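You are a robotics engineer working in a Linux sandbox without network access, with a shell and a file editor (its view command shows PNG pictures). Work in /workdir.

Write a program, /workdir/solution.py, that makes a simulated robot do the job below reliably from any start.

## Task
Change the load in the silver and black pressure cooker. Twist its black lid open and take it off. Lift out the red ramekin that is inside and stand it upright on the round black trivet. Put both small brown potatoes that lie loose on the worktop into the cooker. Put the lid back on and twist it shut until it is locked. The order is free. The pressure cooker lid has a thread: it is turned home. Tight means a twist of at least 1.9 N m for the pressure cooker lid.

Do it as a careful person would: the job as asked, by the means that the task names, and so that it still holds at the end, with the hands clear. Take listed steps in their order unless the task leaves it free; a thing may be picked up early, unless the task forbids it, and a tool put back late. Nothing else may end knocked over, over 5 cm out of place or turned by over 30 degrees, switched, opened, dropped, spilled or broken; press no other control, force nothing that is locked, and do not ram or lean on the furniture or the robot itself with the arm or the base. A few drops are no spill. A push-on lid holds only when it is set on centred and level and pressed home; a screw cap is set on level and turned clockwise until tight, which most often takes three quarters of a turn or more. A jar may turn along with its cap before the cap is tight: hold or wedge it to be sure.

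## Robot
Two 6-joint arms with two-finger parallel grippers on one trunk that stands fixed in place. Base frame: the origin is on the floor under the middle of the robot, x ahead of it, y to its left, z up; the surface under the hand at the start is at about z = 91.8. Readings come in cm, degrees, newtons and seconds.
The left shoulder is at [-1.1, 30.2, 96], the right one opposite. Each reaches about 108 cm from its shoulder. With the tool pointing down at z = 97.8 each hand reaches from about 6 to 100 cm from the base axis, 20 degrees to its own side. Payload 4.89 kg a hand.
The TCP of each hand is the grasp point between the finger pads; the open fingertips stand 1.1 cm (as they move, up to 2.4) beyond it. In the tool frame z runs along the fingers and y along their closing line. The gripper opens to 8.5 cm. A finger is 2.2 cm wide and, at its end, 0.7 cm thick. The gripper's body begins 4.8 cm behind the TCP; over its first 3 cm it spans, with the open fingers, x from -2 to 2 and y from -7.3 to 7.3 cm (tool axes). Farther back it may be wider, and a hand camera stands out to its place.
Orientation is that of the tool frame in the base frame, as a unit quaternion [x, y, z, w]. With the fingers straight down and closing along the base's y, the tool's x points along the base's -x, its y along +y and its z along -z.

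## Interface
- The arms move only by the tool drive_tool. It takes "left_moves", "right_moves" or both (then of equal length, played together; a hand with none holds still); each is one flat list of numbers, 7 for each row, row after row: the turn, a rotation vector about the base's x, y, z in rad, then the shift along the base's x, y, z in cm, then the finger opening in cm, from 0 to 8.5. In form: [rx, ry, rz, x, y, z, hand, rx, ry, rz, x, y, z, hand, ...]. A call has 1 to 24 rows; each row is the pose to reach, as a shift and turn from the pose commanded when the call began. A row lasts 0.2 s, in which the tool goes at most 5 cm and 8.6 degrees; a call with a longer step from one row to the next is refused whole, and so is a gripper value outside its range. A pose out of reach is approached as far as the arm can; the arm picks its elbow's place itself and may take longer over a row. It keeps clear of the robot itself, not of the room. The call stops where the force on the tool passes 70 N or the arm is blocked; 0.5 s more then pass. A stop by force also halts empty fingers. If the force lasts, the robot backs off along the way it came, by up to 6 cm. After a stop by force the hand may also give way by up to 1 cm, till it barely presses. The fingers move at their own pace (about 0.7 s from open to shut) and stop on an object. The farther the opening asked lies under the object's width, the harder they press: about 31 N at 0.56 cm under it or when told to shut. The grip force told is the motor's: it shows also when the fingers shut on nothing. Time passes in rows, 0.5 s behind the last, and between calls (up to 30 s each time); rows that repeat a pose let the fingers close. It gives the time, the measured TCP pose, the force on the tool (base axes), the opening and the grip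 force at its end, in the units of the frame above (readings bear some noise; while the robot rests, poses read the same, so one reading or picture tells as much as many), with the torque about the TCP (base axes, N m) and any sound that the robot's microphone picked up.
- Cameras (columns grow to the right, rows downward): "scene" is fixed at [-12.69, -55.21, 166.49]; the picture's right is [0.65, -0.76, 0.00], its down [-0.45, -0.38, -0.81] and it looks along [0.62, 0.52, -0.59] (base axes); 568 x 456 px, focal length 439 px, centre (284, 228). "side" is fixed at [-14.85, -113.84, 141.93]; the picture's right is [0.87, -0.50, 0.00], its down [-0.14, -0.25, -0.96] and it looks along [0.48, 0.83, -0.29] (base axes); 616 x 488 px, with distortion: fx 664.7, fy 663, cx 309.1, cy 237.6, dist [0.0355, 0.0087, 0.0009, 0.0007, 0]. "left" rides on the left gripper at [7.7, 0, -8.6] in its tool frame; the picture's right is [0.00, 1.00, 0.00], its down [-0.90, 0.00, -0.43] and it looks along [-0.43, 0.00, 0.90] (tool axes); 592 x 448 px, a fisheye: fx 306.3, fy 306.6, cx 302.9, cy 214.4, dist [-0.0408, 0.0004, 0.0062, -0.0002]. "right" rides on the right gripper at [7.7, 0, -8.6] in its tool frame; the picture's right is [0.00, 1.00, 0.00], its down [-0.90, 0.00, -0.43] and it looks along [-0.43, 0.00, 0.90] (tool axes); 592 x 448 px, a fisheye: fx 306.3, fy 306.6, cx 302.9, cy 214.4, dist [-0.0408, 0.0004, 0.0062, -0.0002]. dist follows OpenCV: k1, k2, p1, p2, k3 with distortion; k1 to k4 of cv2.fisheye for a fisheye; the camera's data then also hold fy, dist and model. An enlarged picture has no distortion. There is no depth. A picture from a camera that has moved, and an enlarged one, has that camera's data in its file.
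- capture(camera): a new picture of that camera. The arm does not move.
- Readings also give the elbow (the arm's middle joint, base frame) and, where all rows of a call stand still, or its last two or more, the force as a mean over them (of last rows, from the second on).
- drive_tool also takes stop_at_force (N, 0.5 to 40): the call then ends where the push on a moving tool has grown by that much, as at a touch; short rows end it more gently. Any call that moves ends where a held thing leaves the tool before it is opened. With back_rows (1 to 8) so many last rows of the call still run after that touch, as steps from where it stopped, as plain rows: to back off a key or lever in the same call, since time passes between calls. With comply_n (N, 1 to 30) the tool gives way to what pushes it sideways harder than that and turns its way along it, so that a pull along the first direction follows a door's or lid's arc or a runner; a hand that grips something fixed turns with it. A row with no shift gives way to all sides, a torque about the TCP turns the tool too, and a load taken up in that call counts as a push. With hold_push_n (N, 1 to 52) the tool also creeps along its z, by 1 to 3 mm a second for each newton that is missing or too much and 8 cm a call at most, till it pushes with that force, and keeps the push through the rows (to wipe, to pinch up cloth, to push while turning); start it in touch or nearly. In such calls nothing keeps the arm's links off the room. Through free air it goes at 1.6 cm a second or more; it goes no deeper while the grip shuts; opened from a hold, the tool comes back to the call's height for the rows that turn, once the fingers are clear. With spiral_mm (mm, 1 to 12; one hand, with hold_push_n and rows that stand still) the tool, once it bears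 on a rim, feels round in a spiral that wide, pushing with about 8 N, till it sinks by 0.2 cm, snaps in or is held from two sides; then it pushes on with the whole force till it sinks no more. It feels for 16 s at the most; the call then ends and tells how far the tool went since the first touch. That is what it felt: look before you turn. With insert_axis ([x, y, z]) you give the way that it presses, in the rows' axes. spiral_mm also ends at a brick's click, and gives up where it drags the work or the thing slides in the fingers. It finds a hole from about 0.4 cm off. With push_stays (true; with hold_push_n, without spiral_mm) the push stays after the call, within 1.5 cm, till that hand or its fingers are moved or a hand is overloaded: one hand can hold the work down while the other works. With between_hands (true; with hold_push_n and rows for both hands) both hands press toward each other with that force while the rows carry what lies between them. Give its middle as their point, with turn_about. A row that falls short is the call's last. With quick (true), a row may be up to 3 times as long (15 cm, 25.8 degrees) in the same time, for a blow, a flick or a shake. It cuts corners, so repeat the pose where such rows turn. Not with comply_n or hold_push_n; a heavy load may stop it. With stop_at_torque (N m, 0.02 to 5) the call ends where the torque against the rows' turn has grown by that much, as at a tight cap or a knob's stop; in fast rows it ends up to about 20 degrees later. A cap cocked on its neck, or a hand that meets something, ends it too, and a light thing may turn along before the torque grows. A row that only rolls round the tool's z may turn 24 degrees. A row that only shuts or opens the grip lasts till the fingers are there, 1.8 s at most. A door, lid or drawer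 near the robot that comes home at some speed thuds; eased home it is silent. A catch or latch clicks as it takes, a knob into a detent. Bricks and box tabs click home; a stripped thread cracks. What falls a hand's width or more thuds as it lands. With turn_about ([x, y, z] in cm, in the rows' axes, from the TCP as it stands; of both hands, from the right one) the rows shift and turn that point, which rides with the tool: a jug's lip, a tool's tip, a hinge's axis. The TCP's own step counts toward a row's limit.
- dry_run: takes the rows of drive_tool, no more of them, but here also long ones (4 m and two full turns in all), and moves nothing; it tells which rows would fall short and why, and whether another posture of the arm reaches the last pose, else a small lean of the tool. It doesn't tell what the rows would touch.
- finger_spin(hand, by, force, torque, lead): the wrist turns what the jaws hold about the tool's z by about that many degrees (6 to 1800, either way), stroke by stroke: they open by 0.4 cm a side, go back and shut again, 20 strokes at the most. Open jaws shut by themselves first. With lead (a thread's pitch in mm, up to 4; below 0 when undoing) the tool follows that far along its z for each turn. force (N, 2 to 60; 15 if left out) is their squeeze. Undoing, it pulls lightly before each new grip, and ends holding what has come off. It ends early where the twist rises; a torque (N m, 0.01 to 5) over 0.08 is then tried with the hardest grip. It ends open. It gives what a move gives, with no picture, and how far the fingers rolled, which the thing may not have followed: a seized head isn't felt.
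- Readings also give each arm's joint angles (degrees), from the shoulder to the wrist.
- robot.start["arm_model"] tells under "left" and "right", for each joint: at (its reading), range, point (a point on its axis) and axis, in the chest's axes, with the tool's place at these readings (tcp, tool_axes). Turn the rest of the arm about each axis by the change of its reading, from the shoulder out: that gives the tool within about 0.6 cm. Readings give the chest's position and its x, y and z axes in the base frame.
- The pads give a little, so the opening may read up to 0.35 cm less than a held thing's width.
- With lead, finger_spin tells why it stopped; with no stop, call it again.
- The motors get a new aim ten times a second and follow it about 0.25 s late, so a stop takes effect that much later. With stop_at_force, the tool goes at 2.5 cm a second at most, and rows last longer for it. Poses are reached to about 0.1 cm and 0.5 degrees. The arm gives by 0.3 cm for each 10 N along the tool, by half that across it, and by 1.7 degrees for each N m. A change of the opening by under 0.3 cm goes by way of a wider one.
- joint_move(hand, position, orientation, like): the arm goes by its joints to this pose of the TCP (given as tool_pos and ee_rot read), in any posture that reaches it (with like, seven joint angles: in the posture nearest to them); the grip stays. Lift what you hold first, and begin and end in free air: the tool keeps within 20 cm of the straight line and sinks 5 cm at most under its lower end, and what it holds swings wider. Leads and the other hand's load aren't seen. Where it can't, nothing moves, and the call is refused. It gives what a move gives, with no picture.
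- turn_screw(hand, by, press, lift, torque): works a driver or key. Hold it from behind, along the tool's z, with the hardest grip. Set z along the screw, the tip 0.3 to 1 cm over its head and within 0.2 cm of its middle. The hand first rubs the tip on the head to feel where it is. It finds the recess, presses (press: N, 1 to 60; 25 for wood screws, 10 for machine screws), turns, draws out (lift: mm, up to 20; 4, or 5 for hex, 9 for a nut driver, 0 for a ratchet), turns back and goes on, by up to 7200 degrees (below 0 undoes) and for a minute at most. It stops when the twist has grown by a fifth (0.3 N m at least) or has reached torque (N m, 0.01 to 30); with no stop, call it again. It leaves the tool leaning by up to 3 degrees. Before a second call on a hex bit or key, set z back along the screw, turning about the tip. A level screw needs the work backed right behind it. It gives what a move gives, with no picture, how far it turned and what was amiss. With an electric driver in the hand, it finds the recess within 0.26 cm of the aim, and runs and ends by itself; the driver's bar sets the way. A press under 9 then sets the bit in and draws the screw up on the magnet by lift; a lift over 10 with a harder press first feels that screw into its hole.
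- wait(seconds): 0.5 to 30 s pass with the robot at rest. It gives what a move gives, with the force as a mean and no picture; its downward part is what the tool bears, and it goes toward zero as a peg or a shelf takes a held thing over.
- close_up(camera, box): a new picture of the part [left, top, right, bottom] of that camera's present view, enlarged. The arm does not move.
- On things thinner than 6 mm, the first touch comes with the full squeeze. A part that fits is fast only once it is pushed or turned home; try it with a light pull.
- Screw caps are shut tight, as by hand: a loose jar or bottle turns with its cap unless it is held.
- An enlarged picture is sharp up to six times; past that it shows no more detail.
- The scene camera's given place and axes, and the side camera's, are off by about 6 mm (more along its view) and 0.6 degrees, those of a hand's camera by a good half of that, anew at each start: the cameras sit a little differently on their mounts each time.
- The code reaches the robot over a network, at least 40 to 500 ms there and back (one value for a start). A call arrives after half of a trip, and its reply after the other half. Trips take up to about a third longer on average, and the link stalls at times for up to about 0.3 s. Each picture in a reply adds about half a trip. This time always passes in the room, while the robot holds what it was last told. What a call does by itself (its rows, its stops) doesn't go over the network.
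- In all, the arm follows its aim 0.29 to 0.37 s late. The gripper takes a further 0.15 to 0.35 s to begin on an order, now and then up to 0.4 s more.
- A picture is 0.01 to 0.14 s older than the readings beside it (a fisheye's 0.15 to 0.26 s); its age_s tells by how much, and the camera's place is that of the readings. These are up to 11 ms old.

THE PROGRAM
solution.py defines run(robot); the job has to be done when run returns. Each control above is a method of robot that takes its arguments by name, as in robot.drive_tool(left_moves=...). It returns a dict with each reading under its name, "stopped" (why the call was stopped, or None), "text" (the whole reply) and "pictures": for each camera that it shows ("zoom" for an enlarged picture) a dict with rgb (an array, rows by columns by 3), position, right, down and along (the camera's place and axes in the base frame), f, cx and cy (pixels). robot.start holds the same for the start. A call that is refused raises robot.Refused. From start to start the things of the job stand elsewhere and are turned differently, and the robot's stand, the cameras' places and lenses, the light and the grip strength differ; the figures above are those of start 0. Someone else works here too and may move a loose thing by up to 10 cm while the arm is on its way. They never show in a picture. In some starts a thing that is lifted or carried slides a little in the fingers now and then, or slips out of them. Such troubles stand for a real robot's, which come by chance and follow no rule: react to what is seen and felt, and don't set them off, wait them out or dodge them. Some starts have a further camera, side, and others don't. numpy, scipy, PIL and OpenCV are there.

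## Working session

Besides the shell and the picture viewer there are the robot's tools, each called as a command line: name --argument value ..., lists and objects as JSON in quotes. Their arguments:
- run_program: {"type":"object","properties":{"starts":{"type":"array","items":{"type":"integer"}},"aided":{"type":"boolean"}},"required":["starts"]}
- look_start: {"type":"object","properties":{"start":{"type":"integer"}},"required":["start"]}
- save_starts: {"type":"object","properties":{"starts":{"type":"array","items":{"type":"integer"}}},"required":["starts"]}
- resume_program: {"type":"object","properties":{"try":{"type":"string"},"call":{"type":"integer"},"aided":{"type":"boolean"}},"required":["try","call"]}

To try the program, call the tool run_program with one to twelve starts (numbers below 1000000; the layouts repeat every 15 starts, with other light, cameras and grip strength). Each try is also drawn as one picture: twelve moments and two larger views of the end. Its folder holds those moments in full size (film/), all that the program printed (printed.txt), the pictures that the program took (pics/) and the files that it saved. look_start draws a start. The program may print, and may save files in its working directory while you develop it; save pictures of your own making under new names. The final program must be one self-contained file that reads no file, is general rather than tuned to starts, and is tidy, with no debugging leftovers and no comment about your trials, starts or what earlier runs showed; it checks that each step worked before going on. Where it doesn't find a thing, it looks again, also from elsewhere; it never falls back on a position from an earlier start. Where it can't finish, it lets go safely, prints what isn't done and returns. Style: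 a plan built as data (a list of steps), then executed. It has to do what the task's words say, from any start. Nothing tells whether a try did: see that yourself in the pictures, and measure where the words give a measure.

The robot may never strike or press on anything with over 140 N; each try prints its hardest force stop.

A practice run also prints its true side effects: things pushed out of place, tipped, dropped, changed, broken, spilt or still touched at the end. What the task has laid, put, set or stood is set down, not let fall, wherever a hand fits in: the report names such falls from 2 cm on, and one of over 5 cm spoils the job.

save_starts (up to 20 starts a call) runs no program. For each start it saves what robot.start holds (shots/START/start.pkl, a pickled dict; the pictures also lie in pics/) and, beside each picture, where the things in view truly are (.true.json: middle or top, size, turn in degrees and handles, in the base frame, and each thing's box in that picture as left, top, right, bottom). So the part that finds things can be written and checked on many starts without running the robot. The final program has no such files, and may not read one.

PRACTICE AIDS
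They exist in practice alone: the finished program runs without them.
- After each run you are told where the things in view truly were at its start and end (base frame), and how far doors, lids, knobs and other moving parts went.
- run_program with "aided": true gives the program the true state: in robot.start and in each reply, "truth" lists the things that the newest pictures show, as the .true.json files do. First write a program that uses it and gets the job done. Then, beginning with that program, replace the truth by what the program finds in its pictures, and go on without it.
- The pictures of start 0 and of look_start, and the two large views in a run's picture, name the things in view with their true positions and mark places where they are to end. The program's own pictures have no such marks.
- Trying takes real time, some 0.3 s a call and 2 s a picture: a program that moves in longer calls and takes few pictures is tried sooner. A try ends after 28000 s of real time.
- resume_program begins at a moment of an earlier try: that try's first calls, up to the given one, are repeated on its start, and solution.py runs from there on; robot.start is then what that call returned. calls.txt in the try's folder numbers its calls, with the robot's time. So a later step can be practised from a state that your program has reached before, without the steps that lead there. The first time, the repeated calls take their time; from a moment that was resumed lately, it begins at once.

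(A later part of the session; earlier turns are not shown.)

```bash
cd /workdir && ls && cat mk && wc -l main.py && sed -n 1,420p main.py
```

```text
dev
main.py
mk
pics
py
runs
shots
solution.py
start0
#!/bin/bash
# mk [faults]
cd /workdir; cat main.py dev/trace.py > solution.py
if [ -n "$1" ]; then cat dev/faults.py >> solution.py; else echo "FAULTS={}" >> solution.py; fi
python -c "import ast;ast.parse(open('solution.py').read())"
1026 main.py
"""Change the load in a pressure cooker: ramekin out, two potatoes in, lid locked.

The job is the list PLAN at the end of this file. Every step looks afresh at what it
handles, so a step that goes wrong is simply begun again.
Lengths are in cm, angles in degrees, forces in N and twists in N m.
"""
from collections import namedtuple
from itertools import chain, product

import cv2
import numpy as np
from scipy import ndimage
from scipy.spatial.transform import Rotation

# The furniture. The worktop's height and the distance to its front edge are measured early on.
ROUGH_WORKTOP, NEAREST_EDGE = 91.8, 36
WALL_CABINET = np.array([32.0, 24, 146])    # lower right front corner; x counts from that edge

# Sizes of the things. Heights count from whatever a thing stands on.
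COOKER_RADIUS, COOKER_HEIGHT, COOKER_FLOOR = 11.5, 16.5, 3.0
LID_EDGE, LID_BAR, LID_WEIGHT = 1.5, 6.0, 6.3
LID_TOUCH, LID_GRIP = 6.35, 6.85        # TCP with the fingertips on the lid; gripping its bar
RAMEKIN_HEIGHT, RAMEKIN_WALL = 4.6, 4.25
TRIVET_HEIGHT = 1.8
POTATO_MIDDLE = 2.2

TIGHT_TWIST = 2.45                      # comfortably over the 1.9 that is asked
THREAD_TURN = 37
WIDE_OPEN = 8.5
WRIST_RANGE = 155                       # either way, with a margin
WRIST_BACK, WRIST_ROOM = 24.2, 7.5      # how far it is behind the TCP; the room that it needs
SAFE_HEIGHT = 34                        # of an empty hand over the worktop
LOOKOUTS = [(38, 30), (44, 0), (38, 56), (56, 36)]      # for the left hand; the first is home
ATTEMPTS = 6

Potato = namedtuple("Potato", "centre skin")
Hold = namedtuple("Hold", "name width pos rot carry_z")
Step = namedtuple("Step", "name act check args")

X, Y, UP = np.eye(3)
LEVEL = Rotation.identity()
DOWN = Rotation.from_quat([0, 1, 0, 0])


class Trouble(Exception):
    """Something did not go as it should."""


def require(condition, complaint):
    if not condition:
        raise Trouble(complaint)


# ---------------------------------------------------------------- geometry

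def at(xy, z):
    return np.array([xy[0], xy[1], z], float)


def gap(a, b):
    return float(np.hypot(a[0] - b[0], a[1] - b[1]))


def heading(yaw):
    yaw = np.radians(yaw)
    return np.stack([np.cos(yaw), np.sin(yaw), 0 * yaw], -1)


def bearing(vector):
    return float(np.degrees(np.arctan2(vector[1], vector[0])))


def nearest(angle, to, period=360):
    return to + (angle - to + period / 2) % period - period / 2


def turn(axis, angle):
    return Rotation.from_rotvec(axis * np.radians(angle))


def pose(yaw, pitch=0, roll=0):
    """Fingers down; the hand camera is on the side opposite to heading(yaw)."""
    return turn(UP, yaw) * DOWN * turn(Y, pitch) * turn(X, roll)


def yaw_of(rot, near):
    quat = (rot * DOWN.inv()).as_quat()
    return nearest(2 * np.degrees(np.arctan2(quat[2], quat[3])), near)


# ---------------------------------------------------------------- seeing

def lightness(rgb):
    return rgb.mean(-1)


def redness(rgb):
    return np.clip(1 - (rgb[..., 1] + 0.05) / (rgb[..., 0] + 0.05), 0.05, 1)


# A round edge: the shade that shows it, its radius and whether the shade grows (+1) or falls (-1)
# outward, first for the edge that is measured and then for the bolder one that it is spotted by.
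Outline = namedtuple("Outline", "name shade radius sign bold_radius bold_sign")
LID = Outline("lid", lightness, 11.32, +1, 11.32, +1)
RIM = Outline("open cooker", lightness, 10.8, -1, 9.6, +1)
TRIVET = Outline("trivet", lightness, 9.0, +1, 9.0, +1)
RAMEKIN = Outline("ramekin", redness, RAMEKIN_WALL, +1, 4.0, +1)


class View:
    """A picture from a hand camera, read out at points of the room."""

    def __init__(self, picture, pos, rot, width, mount_error):
        self.camera, self.pos, self.rot, self.width = picture, pos, rot, width
        self.eye = np.array(picture["position"], float) + rot.apply(mount_error)
        self.axes = np.array([picture[key] for key in ("right", "down", "along")], float)
        rgb = cv2.GaussianBlur(np.float32(picture["rgb"]), (0, 0), 0.7)
        paleness = rgb.min(-1)
        white = np.median(rgb[paleness >= np.percentile(paleness, 85)], axis=0)
        self.rgb = rgb / np.maximum(white, 1)

    def colours(self, points):
        """The colours of a grid of points, with white at 1, and which of them are in sight."""
        camera = self.camera
        x, y, z = np.moveaxis((points - self.eye) @ self.axes.T, -1, 0)
        aside = np.hypot(x, y) + 1e-9
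        angle = np.arctan2(aside, z)
        if camera.get("model") == "fisheye":
            scale = angle * np.polyval([*camera["dist"][::-1], 1], angle ** 2) / aside
        else:
            scale = 1 / np.maximum(z, 1e-3)
        u = np.float32(camera["cx"] + camera["f"] * x * scale)
        v = np.float32(camera["cy"] + camera.get("fy", camera["f"]) * y * scale)
        rows, columns = self.rgb.shape[:2]
        seen = (angle < 1.0) & (u > 1) & (u < columns - 2) & (v > 1) & (v < rows - 2)
        eye = self.rot.inv().apply(self.eye - self.pos)
        ray = (points - self.eye) @ self.rot.as_matrix()
        by_fingers = eye + ray * (eye[0] - 1.5) / np.maximum(-ray[..., :1], 1e-6)
        beyond = by_fingers[..., 2] > 2.4
        between = (by_fingers[..., 2] > -3) & (abs(by_fingers[..., 1]) < 0.36 * self.width - 0.5)
        return cv2.remap(self.rgb, u, v, cv2.INTER_LINEAR), seen & (beyond | between)

    def from_above(self, centre, half, step):
        """A level square around centre: its points, their colours and which are in sight."""
        line = np.arange(-half, half + step / 2, step)
        points = centre + line[:, None, None] * X + line[None, :, None] * Y
        return (points, *self.colours(points))

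    def spot(self, outline, near, within, least):
        """Rough places at the height of near where the outline may be, the likeliest first."""
        radius = outline.bold_radius
        points, rgb, seen = self.from_above(near, within + radius + 2, radius / 30)
        shade = np.log(outline.shade(rgb) + 0.08)
        slope = np.stack([ndimage.gaussian_filter(shade, 1.5, order) for order in ((1, 0), (0, 1))])
        slope *= ndimage.minimum_filter(seen, 7) / (np.hypot(*slope) + 0.03)
        grid = np.mgrid[-34:35, -34:35]
        distance = np.hypot(*grid) + 1e-9
        ring = np.exp(-0.5 * ((distance - 30) / 1.2) ** 2)
        kernels = outline.bold_sign * grid / distance * ring / ring.sum()
        score = sum(cv2.filter2D(part, -1, kernel, borderType=cv2.BORDER_CONSTANT)
                    for part, kernel in zip(slope, kernels))
        score *= np.linalg.norm(points - near, axis=-1) <= within
        peaks = (score == ndimage.maximum_filter(score, 15)) & (score > least)
        return list(points[peaks][np.argsort(-score[peaks])[:3]])

    def fit(self, outline, centre, tilt=LEVEL):
        """The centre of an outline close to the given one, and the share of it that shows.

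        Its apparent size tells how far away it is.
        """
        flat = heading(np.arange(0.0, 360, 3))
        spokes = tilt.apply(flat)
        model = flat + UP
        trios = np.random.default_rng(0).integers(len(flat), size=(300, 3))
        for span in (0.13 * outline.radius, 0.04 * outline.radius):
            offsets, step = np.linspace(-span, span, 61, retstep=True)
            rgb, seen = self.colours(centre + spokes[:, None] * (outline.radius + offsets)[:, None])
            slope = ndimage.gaussian_filter1d(np.sqrt(outline.shade(rgb) + 0.01), 2, order=1) / step
            slope *= outline.sign * ndimage.minimum_filter1d(seen, 9)
            edge = offsets[slope.argmax(1)]
            guesses = (np.linalg.pinv(model[trios]) @ edge[trios][..., None])[..., 0]
            agree = (abs(guesses @ model.T - edge) < 0.06 + 0.1 * span) & (slope.max(1) > 0.12)
            good = agree[agree.sum(1).argmax()]
            if good.mean() < 0.2:
                return centre, 0.0
            dx, dy, growth = np.linalg.lstsq(model[good], edge[good], rcond=None)[0]
            sight = centre + tilt.apply([dx, dy, 0]) - self.eye
            centre = self.eye + sight * outline.radius / (outline.radius + growth)
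        return centre, good.mean()

    def find(self, outline, near, within, share=0.55, heights=None):
        """The centre of the outline at about the height of near, or at one of heights, or None."""
        fits = [(*self.fit(outline, guess), z) for z in heights or [near[2]]
                for guess in self.spot(outline, at(near, z), within, 0.15)]
        for centre, shown, z in sorted(fits, key=lambda fit: -fit[1]):
            if shown >= share and abs(centre[2] - z) < 2.5:
                if outline is not LID or self.bar_yaw(centre) is not None:
                    return centre
        return None

    def bar_yaw(self, lid):
        """Which way the bar on the lid runs, or None where no black lid with a bar is."""
        rgb, seen = self.colours(lid + 10.3 * heading(np.arange(0.0, 360, 5))[None])
        if not seen.any() or np.median(rgb[seen]) > 0.45:
            return None
        yaws = np.arange(180.0)
        along = heading(yaws)[:, None, None] * np.linspace(-6.5, 6.5, 27)[:, None, None]
        across = heading(yaws + 90)[:, None, None] * np.linspace(-1.6, 1.6, 41)[:, None]
        points = lid + (LID_BAR - LID_EDGE) * UP + along + across
        rgb, seen = self.colours(points.reshape(len(yaws), -1, 3))
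        shade = np.log(rgb.mean(-1) + 0.03).reshape(points.shape[:3])
        seen = seen.reshape(shade.shape).all(-1, keepdims=True)
        lines = (np.tanh(np.diff(shade) / 0.05) * seen).sum(1) / np.maximum(seen.sum(1), 8)
        score = ndimage.gaussian_filter1d((lines ** 2).mean(1), 1, mode="wrap")
        return yaws[score.argmax()] if score.max() > 3 * np.median(score) else None

    def potatoes(self, near, within, ground=0.4):
        """Small round brown things on a colourless ground that is at least so light."""
        step = 0.2
        points, rgb, seen = self.from_above(near, within + 5, step)
        red, green, blue = np.moveaxis(np.log(cv2.GaussianBlur(rgb, (0, 0), 1) + 0.01), -1, 0)
        warmth = red - blue
        hue = (green - blue) / np.maximum(warmth, 0.01)
        brown = seen & (warmth > 0.3) & (hue > 0.25) & (hue < 0.54)
        plain = seen & (warmth < 0.25) & (rgb.mean(-1) >= ground)
        distance = np.hypot(*np.mgrid[-23:24, -23:24]) * step
        core, ring = distance < 2, abs(distance - 4) < 0.6
        score = (cv2.filter2D(np.float32(brown), -1, core / core.sum())
                 * cv2.filter2D(np.float32(plain), -1, ring / ring.sum()))
        score = ndimage.gaussian_filter(score, 2)
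        score *= np.linalg.norm(points - near, axis=-1) <= within
        peaks = (score == ndimage.maximum_filter(score, 19)) & (score > 0.55)
        found, browns = [], points[brown]
        for centre in points[peaks]:
            for _ in range(3):
                skin = browns[np.linalg.norm(browns - centre, axis=1) < 3.2]
                centre = skin.mean(0)
            if all(gap(centre, other.centre) > 3 for other in found):
                found.append(Potato(centre, skin))
        return sorted(found, key=lambda potato: gap(potato.centre, near))

    def bare_worktop(self, near, half):
        """Points of the worktop, and how far each is from any thing or from the edge."""
        step = 0.4
        points, rgb, seen = self.from_above(near, half, step)
        edges = ndimage.gaussian_gradient_magnitude(np.log(rgb.mean(-1) + 0.02), 1) / step
        tint = np.ptp(np.log(rgb + 0.02), axis=-1)
        bare = seen & (edges < 0.08) & (tint < 0.22) & (rgb.mean(-1) > 0.5)
        return points, ndimage.distance_transform_edt(np.pad(bare, 1))[1:-1, 1:-1] * step

    def clutter_beside(self, potato):
        """Points around a potato that the fingers must miss: a cord, a plate, a second potato."""
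        step = 0.25
        points, rgb, seen = self.from_above(potato.centre - UP, 8, step)
        shade = np.log(rgb.mean(-1) + 0.02)
        distance = np.linalg.norm(points - potato.centre + UP, axis=-1)
        warm = rgb[..., 0] > 1.3 * rgb[..., 2] + 0.03
        dark = (rgb.mean(-1) < 0.28) | (ndimage.black_tophat(shade, 7) > 0.45)
        edges = ndimage.gaussian_gradient_magnitude(shade, 1) / step > 0.25
        edges &= ~ndimage.binary_dilation(dark, iterations=4)
        return points[seen & ((dark & ~warm & (distance > 2.5)) | ((warm | edges) & (distance > 4.2)))]


# ---------------------------------------------------------------- moving

class Arm:
    """One arm with its gripper and its camera."""

    def __init__(self, robot, readings, name):
        self.robot, self.readings, self.name = robot, readings, name
        self.side = 1 if name == "left" else -1
        self.base = np.add(readings["chest position"], readings["arm_model"][name]["point"][0])
        self.opening = WIDE_OPEN
        self.mount_error = np.zeros(3)
        self.cabinet = WALL_CABINET + NEAREST_EDGE * X
        self.hold = None

    def read(self, key):
        return np.array(self.readings[f"{self.name}_{key}"], float)

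    @property
    def pos(self):
        return self.read("tool_pos")

    @property
    def rot(self):
        return Rotation.from_quat(self.read("ee_rot"))

    @property
    def yaw(self):
        joints = self.read("joint angles")
        return yaw_of(self.rot, self.side * (joints[6] - joints[0]))

    @property
    def width(self):
        return float(self.read("grip_width"))

    @property
    def twist(self):
        return self.read("ft_torque")[2]

    def stretch(self, pos, rot):
        """Which way the arm stretches out for this pose, and how far."""
        along = rot.apply(UP)
        wrist = pos - WRIST_BACK * along - self.base
        swing = np.degrees(np.arcsin(min(1, 13.4 / np.hypot(*wrist[:2]))))
        way = bearing(wrist) + self.side * swing
        link = np.cross(along, heading(way + 90))
        wrist = wrist - 10 * link / np.linalg.norm(link)
        return way, np.hypot(wrist @ heading(way), wrist[2])

    def clears_cabinet(self, pos, rot, room=WRIST_ROOM):
        """Whether the wrist keeps off the wall cabinet, at one place or at each of many."""
        return (pos - rot.apply(WRIST_BACK * UP) < self.cabinet - room).any(-1)

    def reaches(self, pos, rot):
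        return self.stretch(pos, rot)[1] < 80.8 and self.clears_cabinet(pos, rot)

    def allowed_yaw(self, pos, yaw):
        """The yaw nearest to the wanted one that the wrist can take at that place."""
        twist = nearest(yaw - self.stretch(pos, DOWN)[0], 0)
        return yaw + np.clip(twist, -WRIST_RANGE, WRIST_RANGE) - twist

    def works_at(self, place):
        return place[0] > self.base[0] + 20 and 28 < gap(place, self.base) < 88

    def leaned(self, pos, rot, about=None):
        """The pose, leaned outward about a point just as far as the arm's reach requires."""
        about = pos if about is None else about
        for angle in range(0, 41):
            lean = turn(heading(bearing(pos - self.base) - 90), angle)
            leaned = about + lean.apply(pos - about), lean * rot
            if self.reaches(*leaned):
                break
        return leaned

    def drive(self, rows, **options):
        """Play rows of (turn, shift); gives the reason of a stop, if there was one."""
        moves = [float(x) for spin, shift in rows for x in (*spin.as_rotvec(), *shift, self.opening)]
        reply = self.robot.drive_tool(**{f"{self.name}_moves": moves}, **options)
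        self.readings[f"{self.name}_mean force"] = reply[f"{self.name}_wrist_force"]
        self.readings.update(reply)
        return reply["stopped"] or ""

    def rest(self, rows=2, **options):
        """Stand still; gives the mean force on the tool."""
        self.drive([(LEVEL, 0 * UP)] * rows, **options)
        return self.read("mean force")

    def glide(self, pos, rot, speed, **options):
        """Ease along a straight line, turning the wrist the way that its range allows."""
        start, start_rot, start_yaw = self.pos, self.rot, self.yaw
        yaw = yaw_of(rot, self.stretch(pos, rot)[0])
        start_tilt = (start_rot * pose(start_yaw).inv()).as_rotvec()
        tilt = (rot * pose(yaw).inv()).as_rotvec() - start_tilt
        angle = np.hypot(yaw - start_yaw, np.degrees(np.linalg.norm(tilt)))
        count = int(np.ceil(1.5 * max(np.linalg.norm(pos - start) / speed, angle / 7.5))) + 1
        time = np.minimum(np.arange(1, count + 3) / count, 1)
        path = [(Rotation.from_rotvec(start_tilt + tilt * part)
                 * pose(start_yaw + (yaw - start_yaw) * part), start + (pos - start) * part)
                for part in time ** 2 * (3 - 2 * time)]
        require(all(self.clears_cabinet(p, r, WRIST_ROOM - 1.5) for r, p in path),
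                "the wall cabinet is in the way")
        stop = ""
        while path and not stop:
            piece, path = path[:24], path[24:]
            stop = self.drive([(r * start_rot.inv(), p - start) for r, p in piece], **options)
            start_rot, start = piece[-1]
        return stop

    def move(self, pos, rot=None, speed=4.5, guard=None):
        """Go to a pose. With a guard, a push that hard ends the move early, which gives True."""
        rot = self.rot if rot is None else rot
        options = {"stop_at_force": guard} if guard else {}
        for _ in range(3):
            stop = self.glide(pos, rot, speed, **options)
            if "left the tool" not in stop:
                break
            self.rest(5)
            self.check_hold()
        self.check_hold()
        if guard and "as was asked" in stop:
            return True
        require(not stop, f"the {self.name} arm was stopped ({stop})")
        require(np.linalg.norm(self.pos - pos) < 1.5, f"the {self.name} arm fell short")
        return False

    def travel(self, pos, rot, height):
        """Go to a pose by way of a height at which nothing is in the way."""
        if gap(self.pos, pos) > 1 or (rot * self.rot.inv()).magnitude() > 0.1:
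            if self.pos[2] < height - 2.5:
                self.move(*self.leaned(at(self.pos, height), self.rot))
            if not self.clears_cabinet(np.linspace(self.pos, at(pos, height)), rot).all():
                self.move(at(self.cabinet - 2 * WRIST_ROOM, height), rot)
            if pos[2] < height - 2.5:
                self.move(*self.leaned(at(pos, height), rot))
        if np.linalg.norm(self.pos - pos) > 0.3 or (rot * self.rot.inv()).magnitude() > 0.02:
            self.move(*self.leaned(pos, rot))

    def feel(self, pos, rot=None, guard=5, speed=1.0):
        """Go gently toward a pose; True where it is stopped twice at the same place."""
        rot = self.rot if rot is None else rot
        last = None
        for _ in range(8):
            if not self.move(pos, rot, speed, guard):
                return False
            if last is not None and np.linalg.norm(self.pos - last) < 0.25:
                break
            last = self.pos
        return True

    def approach(self, pos, rot=None):
        if self.feel(pos, rot) and np.linalg.norm(self.pos - pos) > 0.6:
            raise Trouble(f"something is in the way of the {self.name} hand")

    def touch_down(self, depth, guard=3):
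        require(self.feel(self.pos - depth * UP, guard=guard, speed=0.4),
                f"the {self.name} hand felt nothing beneath it")

    def jaws(self, opening):
```

```bash
cd /workdir && sed -n 420,1060p main.py
```

```text
    def jaws(self, opening):
        self.opening = float(np.clip(opening, 0, WIDE_OPEN))
        self.rest()

    def grip(self, name, least, most, carry_z):
        self.jaws(0)
        self.hold = Hold(name, self.width, self.pos, self.rot, carry_z)
        if not least < self.width < most:
            self.release()
            raise Trouble(f"the fingers missed the {name}")

    def check_hold(self):
        if self.hold and self.width < 0.35 * self.hold.width:
            name, self.hold = self.hold.name, None
            raise Trouble(f"the {name} slipped out of the fingers")

    def release(self, by=2.0):
        self.hold = None
        self.jaws(self.width + by)

    def relax(self):
        """Give way until the hand neither pushes nor twists."""
        for _ in range(3):
            force = self.read("mean force")
            if np.linalg.norm(force) < 4 and abs(self.twist) < 0.3:
                break
            self.drive([(turn(UP, 1.7 * self.twist * part), force * [0.015, 0.015, 0.03] * part)
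                        for part in (0.5, 1, 1, 1, 1)])

    def screw(self, angle, rows, push, limit):
        """Turn about the vertical while pressing down; True where the twist grew by limit."""
        stop = self.drive([(turn(UP, angle * (row + 1) / rows), 0 * UP) for row in range(rows)],
                          hold_push_n=push, push_stays=True, stop_at_torque=float(limit))
        return "torque grew" in stop

    def look(self):
        picture = self.robot.capture(camera=self.name)["pictures"][self.name]
        return View(picture, self.pos, self.rot, self.width, self.mount_error)


# ---------------------------------------------------------------- the job

class Job:
    """What is known about the things, and the steps that handle them."""

    def __init__(self, robot):
        readings = dict(robot.start)
        self.arms = [Arm(robot, readings, name) for name in ("left", "right")]
        self.worktop = ROUGH_WORKTOP
        self.worktop_felt = False
        self.cooker = self.lid = self.ramekin = self.trivet = None      # where last seen
        self.lid_arm = self.lid_place = self.lid_in_hand = self.seat_yaw = None
        self.lid_locked = True

    @property
    def rim_z(self):
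        return self.worktop + COOKER_HEIGHT

    @property
    def floor_z(self):
        return self.worktop + COOKER_FLOOR

    @property
    def safe_z(self):
        return self.worktop + SAFE_HEIGHT

    # ---- getting about and looking

    def arm_for(self, place):
        return min(self.arms, key=lambda arm: gap(place, arm.base))

    def go_to_lookout(self, arm, lookout):
        place = at(np.multiply(lookout, [1, arm.side]), self.safe_z + 3)
        arm.travel(place, pose(0, -22), self.safe_z)

    def use(self, arm):
        """Send the other arm home, out of this one's way."""
        for other in self.arms:
            if other is not arm:
                self.go_to_lookout(other, LOOKOUTS[0])

    def look_freely(self, arm):
        if not arm.hold and arm.opening < WIDE_OPEN:
            arm.jaws(WIDE_OPEN)
        return arm.look()

    def survey(self, side):
        """Views of the worktop from one lookout after another, beginning on that side."""
        stops = sorted(product(self.arms, LOOKOUTS), key=lambda stop: gap(
            np.multiply(stop[1], [1, stop[0].side]), np.multiply(LOOKOUTS[0], [1, side])))
        for arm, lookout in stops:
            self.use(arm)
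            self.go_to_lookout(arm, lookout)
            yield self.look_freely(arm)

    def look_down(self, arm, target, yaw=None, z=None):
        """A view of the target from nearly straight above."""
        z = self.safe_z if z is None else z
        rot = pose(bearing(target - arm.base) if yaw is None else arm.allowed_yaw(target, yaw))
        height = z - target[2]
        pos = target + rot.apply([0.18 * height - 6.0, 0, -height])
        self.use(arm)
        arm.travel(*arm.leaned(pos, rot, target), self.safe_z if gap(arm.pos, pos) > 15 else z)
        return self.look_freely(arm)

    def sightings(self, outline, heights, side):
        """Rough places of an outline, from as many lookouts as it takes."""
        for view in self.survey(side):
            for z in heights:
                yield from view.spot(outline, at(view.pos + 15 * X, z), 45, 0.42)[:2]

    def locate(self, outline, heights, last, arm=None, yaw=None, side=0):
        """Measure an outline from above: where it was last seen, else wherever it shows up."""
        for guess in chain([] if last is None else [last], self.sightings(outline, heights, side)):
            for _ in range(3):
                hand = arm or self.arm_for(guess)
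                if not hand.works_at(guess):
                    break
                view = self.look_down(hand, guess, yaw)
                centre = view.find(outline, guess, 18, 0.4 if hand.hold else 0.55, heights)
                if centre is not None and gap(centre, guess) < 3:
                    return centre, view
                if centre is None:
                    rough = [p for z in heights for p in view.spot(outline, at(guess, z), 18, 0.3)]
                    if not rough or gap(rough[0], guess) < 3:
                        break
                    centre = rough[0]
                guess = centre
        raise Trouble(f"the {outline.name} was not found")

    def locate_lid(self, arm, yaw=None):
        """The lid is on the cooker or, once it is open, on the worktop or on what lies there."""
        rests = [COOKER_HEIGHT] if self.lid_locked else [0, 3, 6, COOKER_HEIGHT]
        heights = [self.worktop + rest + LID_EDGE for rest in rests]
        self.lid, view = self.locate(LID, heights, self.lid, arm, yaw)
        if self.lid_locked:
            self.cooker = at(self.lid, self.rim_z)
        return view

    def locate_rim(self, arm, yaw=None):
        self.cooker, view = self.locate(RIM, [self.rim_z], self.cooker, arm, yaw)
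        return view

    def locate_trivet(self, arm=None, yaw=None):
        heights = [self.worktop + TRIVET_HEIGHT - 0.4]
        self.trivet, view = self.locate(TRIVET, heights, self.trivet, arm, yaw, side=1)
        return view

    def potatoes_inside(self, view):
        return view.potatoes(at(self.cooker, self.floor_z + POTATO_MIDDLE), 7.5, ground=0)

    def ramekin_inside(self, view):
        return view.find(RAMEKIN, at(self.cooker, self.floor_z + RAMEKIN_HEIGHT), 6)

    def find_cooker(self):
        """Find the cooker, and learn from two views of its lid how each camera sits askew."""
        for arm in self.arms:
            arm.mount_error = np.zeros(3)
            equations, measured = [], []
            for yaw in (20 * arm.side, -100 * arm.side):
                view = self.locate_lid(arm, yaw)
                equations.append(np.c_[X, Y, -view.rot.as_matrix()])
                measured.append(self.lid - (self.rim_z + LID_EDGE + 0.1) * UP)
            solution = np.linalg.lstsq(np.vstack(equations), np.hstack(measured), rcond=None)[0]
            arm.mount_error = solution[2:]

    def check_cameras(self):
        require(all(np.hypot(*arm.mount_error[:2]) < 1.4 for arm in self.arms),
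                "two views of the cooker disagree")

    # ---- the lid

    def find_room(self):
        """Find the worktop's front edge, and a bare piece of worktop for the lid."""
        for view in self.survey(1):
            points, room = view.bare_worktop(at(view.pos + 15 * X, self.worktop), 60)
            if room.max() < COOKER_RADIUS + 1:
                continue
            edge = max((points[..., 0] - room)[room > 8].min(), NEAREST_EDGE)
            for arm in self.arms:
                arm.cabinet = WALL_CABINET + edge * X
                room *= arm.clears_cabinet(points + SAFE_HEIGHT * UP, DOWN, WRIST_ROOM + 1)
            way = np.linalg.norm(points - self.cooker, axis=-1)
            merit = np.where(room > COOKER_RADIUS + 1, np.minimum(room, 15) - 0.05 * way, -np.inf)
            place = points[np.unravel_index(merit.argmax(), merit.shape)]
            arm = next((arm for arm in self.arms if arm.hold), self.arm_for(place))
            if np.isfinite(merit.max()) and arm.works_at(place) and arm.works_at(self.cooker):
                self.lid_arm, self.lid_place = arm, place
                return
        raise Trouble("there is no room for the lid on the worktop")

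    def measure_lid_in_hand(self):
        """Where the held lid is, in the tool's axes; gives how far it has slid since last time."""
        arm = self.lid_arm
        view = arm.look()
        fits = [view.fit(LID, arm.pos + arm.rot.apply(self.lid_in_hand + slide * UP),
                         arm.rot * DOWN.inv()) for slide in (0, 1.2)]
        centre, shown = max(fits, key=lambda fit: fit[1])
        require(shown > 0.22, "the lid cannot be made out in the hand")
        before, self.lid_in_hand = self.lid_in_hand, arm.rot.inv().apply(centre - arm.pos)
        return np.linalg.norm(self.lid_in_hand - before)

    def grip_lid(self):
        """Find the lid and take it by the middle of its bar."""
        arm = self.lid_arm
        usual = bearing(self.cooker - arm.base) - 20 if self.seat_yaw is None else self.seat_yaw
        for _ in range(3):
            view = self.locate_lid(arm, usual)
            rot = pose(nearest(view.bar_yaw(self.lid), usual, 180))
            arm.opening = 4.5
            arm.move(*arm.leaned(at(self.lid, max(self.lid[2] + 13, self.rim_z + 4)), rot))
            arm.approach(*arm.leaned(self.lid + 9 * UP, rot))
            still_there = arm.look().find(LID, self.lid, 3, 0.35)
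            if still_there is not None and gap(still_there, self.lid) < 0.7:
                break
        else:
            raise Trouble("the lid does not stay where it was seen")
        arm.approach(at(still_there, self.lid[2] + 6.2), rot)
        self.pinch_bar(still_there, rot)

    def pinch_bar(self, middle, rot):
        """Feel for the lid's top beside the bar, and shut the fingers just over it."""
        arm = self.lid_arm
        arm.touch_down(5)
        foot = arm.pos[2] - LID_TOUCH
        arm.move(at(middle, foot + LID_GRIP), rot)
        arm.grip("lid", 1.1, 2.2, self.rim_z + LID_GRIP + 3.5)
        if not self.worktop_felt:
            rise = foot - 0.1 - self.rim_z
            self.worktop, self.worktop_felt = self.worktop + rise, True
            for hand in self.arms:
                hand.mount_error = hand.mount_error - rise * UP
            self.seat_yaw = arm.yaw + THREAD_TURN
        self.lid_in_hand = (LID_GRIP - LID_EDGE) * UP
        self.measure_lid_in_hand()

    def lid_comes_up(self):
        """Try the gripped lid with a light pull. If the thread holds it, let it be."""
        arm = self.lid_arm
        start = arm.pos
        for rise in (0.35, 0.35, 0.35, 0.5):
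            arm.drive([(LEVEL, rise * UP)] * 2)
            pull = -arm.rest(4)[2]
            arm.check_hold()
            if pull > LID_WEIGHT + 6:
                arm.move(start)
                arm.relax()
                return False
        return True

    def lift_lid(self):
        """Raise the free lid; if it then hangs badly, have it set back and gripped anew."""
        arm = self.lid_arm
        arm.hold = arm.hold._replace(rot=pose(arm.yaw))
        arm.move(*arm.leaned(arm.hold.pos + 3 * UP, arm.hold.rot), speed=0.6)
        require(arm.rest(4)[2] > -LID_WEIGHT - 4, "the lid is caught on something")
        arm.move(*arm.leaned(at(arm.hold.pos, arm.hold.carry_z), arm.hold.rot))
        require(self.measure_lid_in_hand() < 0.8, "the lid slid in the fingers")

    def carry_lid(self, place):
        arm = self.lid_arm
        try:
            arm.travel(at(place, arm.hold.carry_z), pose(self.seat_yaw), arm.hold.carry_z)
        finally:
            self.lid = at(arm.pos, self.worktop + LID_EDGE)
        self.measure_lid_in_hand()

    def lay_lid_aside(self):
        arm = self.lid_arm
        for _ in range(3):
            self.carry_lid(self.lid_place)
            flat = at(self.lid_place, self.worktop + LID_EDGE + self.lid_in_hand[2])
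            if not arm.feel(flat + UP, pose(self.seat_yaw)):
                arm.touch_down(4, guard=5)
            if arm.pos[2] < flat[2] + self.measure_lid_in_hand() + 0.8:
                break
            self.find_room()
        else:
            raise Trouble("the lid does not come to lie flat")
        arm.release(3)

    def open_cooker(self):
        if self.lid_place is None:
            self.find_room()
        arm = self.lid_arm
        self.grip_lid()
        for angle in (64 if self.lid_locked else 0, 28, 28):
            if angle:
                # Pressing down keeps the cooker from turning along.
                arm.rest(hold_push_n=35, push_stays=True)
                arm.screw(angle, angle // 4, push=35, limit=3.5)
                arm.relax()
            if self.lid_comes_up():
                break
        else:
            self.lid_locked = True
            arm.release(3)
            raise Trouble("the lid does not come free")
        self.lid_locked = False
        self.lift_lid()
        self.lay_lid_aside()

    def check_open(self):
        self.locate_rim(self.lid_arm)

    def seat_lid(self, centre):
        """Set the held lid level on the rim, with its middle at centre."""
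        arm, rot = self.lid_arm, pose(self.seat_yaw)
        for _ in range(4):
            above = at(centre, self.rim_z + LID_EDGE + 0.7) - rot.apply(self.lid_in_hand)
            arm.move(above, rot, speed=1)
            arm.move(above, rot, speed=1)
            arm.touch_down(2.5, guard=8)
            self.measure_lid_in_hand()
            if self.lid_in_hand[2] > LID_GRIP - LID_EDGE + 0.5:
                arm.release(3)
                self.pinch_bar(arm.pos, rot)
            if gap(arm.pos + arm.rot.apply(self.lid_in_hand), centre) < 0.17:
                break
            arm.move(arm.pos + 0.5 * UP)
        self.lid = at(centre, self.rim_z + LID_EDGE)

    def start_thread(self):
        """Seat the lid and give it a light turn, until a pull shows that the thread has caught.

        Only the pull tells: a lid that merely rubs on the rim resists a turn just as well.
        """
        arm = self.lid_arm
        for shift in [0 * UP, *0.35 * heading(np.arange(0.0, 360, 90))]:
            self.seat_lid(self.cooker + shift)
            arm.rest(hold_push_n=10, push_stays=True)
            arm.screw(-24, 12, push=10, limit=1.1)
            arm.relax()
            if not self.lid_comes_up():
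                return True
        return False

    def tighten_lid(self):
        """Turn the lid home, pressing down hard so that the cooker does not turn along."""
        arm = self.lid_arm
        arm.rest(4, hold_push_n=50, push_stays=True)
        strained = 0
        while strained < 36 and arm.yaw > self.seat_yaw - 110:
            stiff = arm.twist > 1.6
            angle = 6 if stiff else 12
            strained += angle * stiff
            if arm.screw(-angle, 8, push=50, limit=max(TIGHT_TWIST - arm.twist, 0.1)):
                return True
            if arm.twist > TIGHT_TWIST - 0.15:
                return True
        return False

    def close_cooker(self):
        arm = self.lid_arm
        if not self.lid_locked and gap(self.lid, self.cooker) > 2 * COOKER_RADIUS:
            self.locate_rim(arm, self.seat_yaw)
        self.grip_lid()
        if self.lid_comes_up():
            self.lid_locked = False
            self.lift_lid()
            self.carry_lid(self.cooker)
            if not self.start_thread():
                self.lay_lid_aside()
                raise Trouble("the lid's thread does not catch")
        self.lid_locked = True
        tight = self.tighten_lid()
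        arm.relax()
        arm.release(2.5)
        require(tight, "the lid does not get tight")

    def check_closed(self):
        cooker = self.cooker
        self.locate_lid(self.lid_arm, self.seat_yaw)
        require(gap(self.lid, cooker) < 1 and abs(self.lid[2] - self.rim_z - LID_EDGE) < 0.8,
                "the lid does not sit squarely on the cooker")

    # ---- the ramekin

    def plan_straddle(self, arm):
        """Find the ramekin. Gives its top, a yaw, the side to take it by and how far out."""
        yaw, sense, reach = -120 * arm.side, arm.side, RAMEKIN_WALL
        top = None if self.lid_locked else self.ramekin_inside(self.locate_rim(arm, yaw))
        if top is None:
            heights = [self.worktop + rest + RAMEKIN_HEIGHT for rest in (0, TRIVET_HEIGHT)]
            top, _ = self.locate(RAMEKIN, heights, self.ramekin, arm, side=arm.side)
            return top, arm.allowed_yaw(top, bearing(self.cooker - top)), sense, reach
        if gap(top, self.cooker) > 0.8:
            inward = bearing(self.cooker - top)
            sense = -1 if nearest(inward - yaw / 2, 0) > 0 else 1
            yaw = arm.allowed_yaw(self.cooker, inward + 90 * sense)
        return top, yaw, sense, min(reach, 1.35 + (self.cooker - top) @ heading(yaw - 90 * sense))

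    def grip_ramekin(self, arm):
        """Pinch the ramekin's wall. Gives the middle of its foot in the tool's axes.

        In the cooker the gripper has to keep near the middle. It therefore straddles the wall
        with wide jaws, which draw the ramekin to them, and leans to keep its camera inside.
        """
        for _ in range(3):
            self.ramekin, yaw, sense, reach = self.plan_straddle(arm)
            outward = heading(yaw - 90 * sense)
            arm.opening = float(np.clip(2 * (5.1 - reach), 3.5, WIDE_OPEN))
            tips = self.ramekin + reach * outward - 2 * UP
            rolled, rot = pose(yaw, 15, 6 * sense * (arm.opening > 6)), pose(yaw, 15)
            straddle = tips + 0.6 * UP - rolled.apply(1.5 * UP)
            arm.move(*arm.leaned(at(tips, self.rim_z + 6), pose(yaw)))
            arm.approach(straddle + 3.5 * UP, rolled)
            top = arm.look().find(RAMEKIN, self.ramekin, 2, 0.3)
            if top is not None and gap(top, self.ramekin) < 0.6:
                break
        else:
            raise Trouble("the ramekin does not stay where it was seen")
        arm.approach(straddle, rolled)
        arm.jaws(min(arm.opening, 5))
        require(arm.width < arm.opening + 0.3, "the fingers do not straddle the ramekin's wall")
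        arm.opening = 3
        arm.move(tips - rot.apply(2.4 * UP), rot, speed=1)
        arm.grip("ramekin", 0.25, 1.3, self.rim_z + 9)
        foot = tips - RAMEKIN_WALL * outward - (RAMEKIN_HEIGHT - 2) * UP
        return rot.inv().apply(foot - arm.pos)

    def ramekin_stands(self):
        """Whether the ramekin is seen upright on the trivet."""
        view = self.locate_trivet()
        upright = at(self.trivet, self.worktop + TRIVET_HEIGHT + RAMEKIN_HEIGHT)
        top = view.find(RAMEKIN, upright, 6, 0.5)
        return top is not None and gap(top, upright) < 4

    def move_ramekin(self):
        if self.ramekin_stands():
            return
        arm, level = self.arm_for(self.trivet), self.worktop + TRIVET_HEIGHT
        foot = self.grip_ramekin(arm)
        try:
            arm.move(arm.pos + 5 * UP, speed=1.5)
            for _ in range(3):
                rot = pose(arm.allowed_yaw(self.trivet, bearing(self.cooker - self.trivet)), 15)
                standing = at(self.trivet, level) - rot.apply(foot)
                arm.travel(standing + 8 * UP, rot, arm.hold.carry_z)
                arm.approach(standing + 3 * UP, rot)
                trivet = arm.look().find(TRIVET, self.trivet, 3, 0.25)
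                if trivet is not None:
                    break
                self.locate_trivet(arm, arm.yaw)
            else:
                raise Trouble("the trivet does not stay where it was seen")
            self.trivet = trivet
            arm.move(at(trivet, level + 3) - rot.apply(foot), rot)
            arm.touch_down(4.2)
            arm.release()
        finally:
            self.ramekin = at(arm.pos + arm.rot.apply(foot), level + RAMEKIN_HEIGHT)

    def check_ramekin(self):
        require(self.ramekin_stands(), "the ramekin does not stand on the trivet")

    # ---- the potatoes

    def find_potato(self):
        """A potato on the worktop, the arm that is to take it and a view from above."""
        z = self.worktop + POTATO_MIDDLE
        for wide in self.survey(-1):
            for potato in wide.potatoes(at(wide.pos + 15 * X, z), 50):
                for _ in range(3):
                    place, arm = potato.centre, self.arm_for(potato.centre)
                    if gap(place, self.cooker) < COOKER_RADIUS or not arm.works_at(place):
                        break
                    view = self.look_down(arm, place, bearing(self.cooker - place), self.rim_z + 8)
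                    found = [other for other in view.potatoes(place, 14)
                             if gap(other.centre, self.cooker) > COOKER_RADIUS]
                    if not found:
                        break
                    potato = found[0]
                    if gap(potato.centre, place) < 3:
                        return potato, arm, view
        raise Trouble("no loose potato was found")

    def plan_pinch(self, arm, potato, clutter):
        """The pose and opening that take a potato by its waist, clear of cooker and cord."""
        hull = np.array([(0, 5.6, -5.8, 2.4), (0, -5.6, -5.8, 2.4), (0, 4, -1, 1.5),
                         (0, -4, -1, 1.5), (0, 0, -11, 5), (0, 0, -16, 5), (7.7, 0, -9.5, 3.5)])
        inward = bearing(self.cooker - potato.centre)
        choices = []
        for swing, tilt in product(range(-120, 121, 8), (0, 10, 20, 30)):
            rot = turn(heading(inward - 90), tilt) * pose(inward + swing)
            flat, closing, along = rot.as_matrix().T
            low, high = np.percentile((potato.skin - potato.centre) @ closing, [0.5, 99.5])
            width = high - low
            opening = min(width + 2, WIDE_OPEN)
            tips = -1.9 * along[2] + (width / 2 + 0.7) * abs(closing[2]) + 1.1 * abs(flat[2])
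            pos = at(potato.centre + closing * (low + high) / 2, self.worktop + 0.4 + tips)
            balls = pos + rot.apply(hull[:, :3])
            by_cooker = (np.hypot(*(balls - self.cooker)[:, :2].T) - hull[:, 3]).min() - COOKER_RADIUS
            beside = np.maximum(abs((clutter - at(pos, potato.centre[2] - 1)) @ np.c_[flat, closing])
                                - [1.1, opening / 2 + 0.8], 0)
            by_clutter = np.hypot(*beside.T)
            cost = (10 * max(0.8 - by_cooker, 0) + 4 * (1.2 - by_clutter.min(initial=1.2))
                    + 0.1 * np.sum(by_clutter == 0) + width + 0.06 * tilt + 0.004 * abs(swing))
            in_range = np.isclose(arm.allowed_yaw(pos, inward + swing), inward + swing)
            if by_cooker > -0.3 and in_range and arm.reaches(pos + 3 * UP, rot):
                choices.append((cost, pos, rot, opening))
        require(choices, "the hand does not fit beside the potato")
        return min(choices, key=lambda choice: choice[0])[1:]

    def pick_potato(self):
        potato, arm, view = self.find_potato()
        pos, rot, arm.opening = self.plan_pinch(arm, potato, view.clutter_beside(potato))
        arm.move(*arm.leaned(at(pos, self.rim_z + 5), rot))
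        arm.approach(*arm.leaned(pos + 8 * UP, rot))
        require(arm.look().potatoes(potato.centre, 1.2), "the potato has moved")
        arm.approach(pos, rot)
        arm.grip("potato", 3.5, 6.5, self.rim_z + 7)
        for z in (pos[2] + 2.5, pos[2] + 7, pos[2] + 13, arm.hold.carry_z):
            arm.move(*arm.leaned(at(pos, z), rot), speed=2.5)
            require(np.linalg.norm(arm.read("mean force")) < 3.5 or np.linalg.norm(arm.rest(5)) < 3,
                    "something is caught along with the potato")
        return arm

    def load_potato(self, count):
        inside = self.potatoes_inside(self.locate_rim(self.arms[1]))
        if len(inside) >= count:
            return
        arm = self.pick_potato()
        yaw = 90 * -arm.side
        for _ in range(4):
            if inside:
                yaw = arm.allowed_yaw(self.cooker, bearing(self.cooker - inside[0].centre))
            # The camera goes over the middle of the cooker and the potato to the other side.
            place, rot = self.cooker + 4 * heading(yaw), pose(yaw, -10)
            arm.travel(at(place, arm.hold.carry_z), rot, arm.hold.carry_z)
            rim = arm.look().find(RIM, self.cooker, 2, 0.25)
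            if rim is not None and gap(rim, self.cooker) < 0.6:
                break
            inside = self.potatoes_inside(self.locate_rim(arm, yaw))
        else:
            raise Trouble("the cooker does not stay where it was seen")
        arm.approach(at(place, self.rim_z - 1), rot)
        arm.feel(at(place, self.floor_z + 4.5), rot, guard=3)
        arm.touch_down(arm.pos[2] - self.floor_z - 0.5)
        require(arm.pos[2] < self.floor_z + 5.5, "the potato does not get to the cooker's floor")
        arm.release(1.3)
        arm.move(at(place, self.rim_z), rot, speed=2)

    def check_potatoes(self, count):
        arm = min(self.arms, key=lambda arm: gap(arm.pos, self.cooker))
        require(len(self.potatoes_inside(self.locate_rim(arm, arm.yaw))) >= count,
                "the potato is not in the cooker")

    # ---- ending

    def let_go(self):
        """Set whatever a hand still holds back where it was taken from, and lift the hands."""
        for arm in self.arms:
            hold = arm.hold
            if hold:
                if gap(arm.pos, hold.pos) > 2:
                    arm.travel(at(hold.pos, hold.carry_z), hold.rot, hold.carry_z)
                if arm.pos[2] < hold.pos[2] + 3.5 or not arm.feel(hold.pos + 2 * UP, hold.rot):
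                    arm.feel(hold.pos - 2 * UP, hold.rot, speed=0.4)
            if hold or arm.width > arm.opening + 0.3:
                arm.release()
            if arm.pos[2] < self.rim_z:
                arm.move(*arm.leaned(at(arm.pos, self.rim_z + 1), arm.rot), speed=1.2)

    def clear_hands(self):
        for arm in sorted(self.arms, key=lambda arm: abs(arm.pos[1])):
            self.go_to_lookout(arm, LOOKOUTS[0])

    def check_hands(self):
        require(all(not arm.hold and arm.pos[2] > self.safe_z for arm in self.arms),
                "the hands are not clear")


PLAN = [
    Step("find the cooker", Job.find_cooker, Job.check_cameras, ()),
    Step("twist the lid open and lay it aside", Job.open_cooker, Job.check_open, ()),
    Step("stand the ramekin on the trivet", Job.move_ramekin, Job.check_ramekin, ()),
    Step("put the first potato into the cooker", Job.load_potato, Job.check_potatoes, (1,)),
    Step("put the second potato into the cooker", Job.load_potato, Job.check_potatoes, (2,)),
    Step("put the lid on and twist it tight", Job.close_cooker, Job.check_closed, ()),
    Step("see that the ramekin still stands", Job.move_ramekin, Job.check_ramekin, ()),
    Step("take the hands clear", Job.clear_hands, Job.check_hands, ()),
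]


def run(robot):
    job = Job(robot)

    def works(name, *actions, args=()):
        try:
            for action in actions:
                action(job, *args)
        except (Trouble, robot.Refused) as trouble:
            print(f"Trying to {name}: {trouble}.")
            return False
        return True

    for index, step in enumerate(PLAN):
        for _ in range(ATTEMPTS):
            if works(step.name, step.act, step.check, args=step.args):
                break
            works("let go", Job.let_go)
        else:
            works("withdraw", Job.let_go, Job.clear_hands)
            print("Not done: " + "; ".join(left.name for left in PLAN[index:]) + ".")
            return
    print("Done: the ramekin is on the trivet and both potatoes are in the locked cooker.")
```

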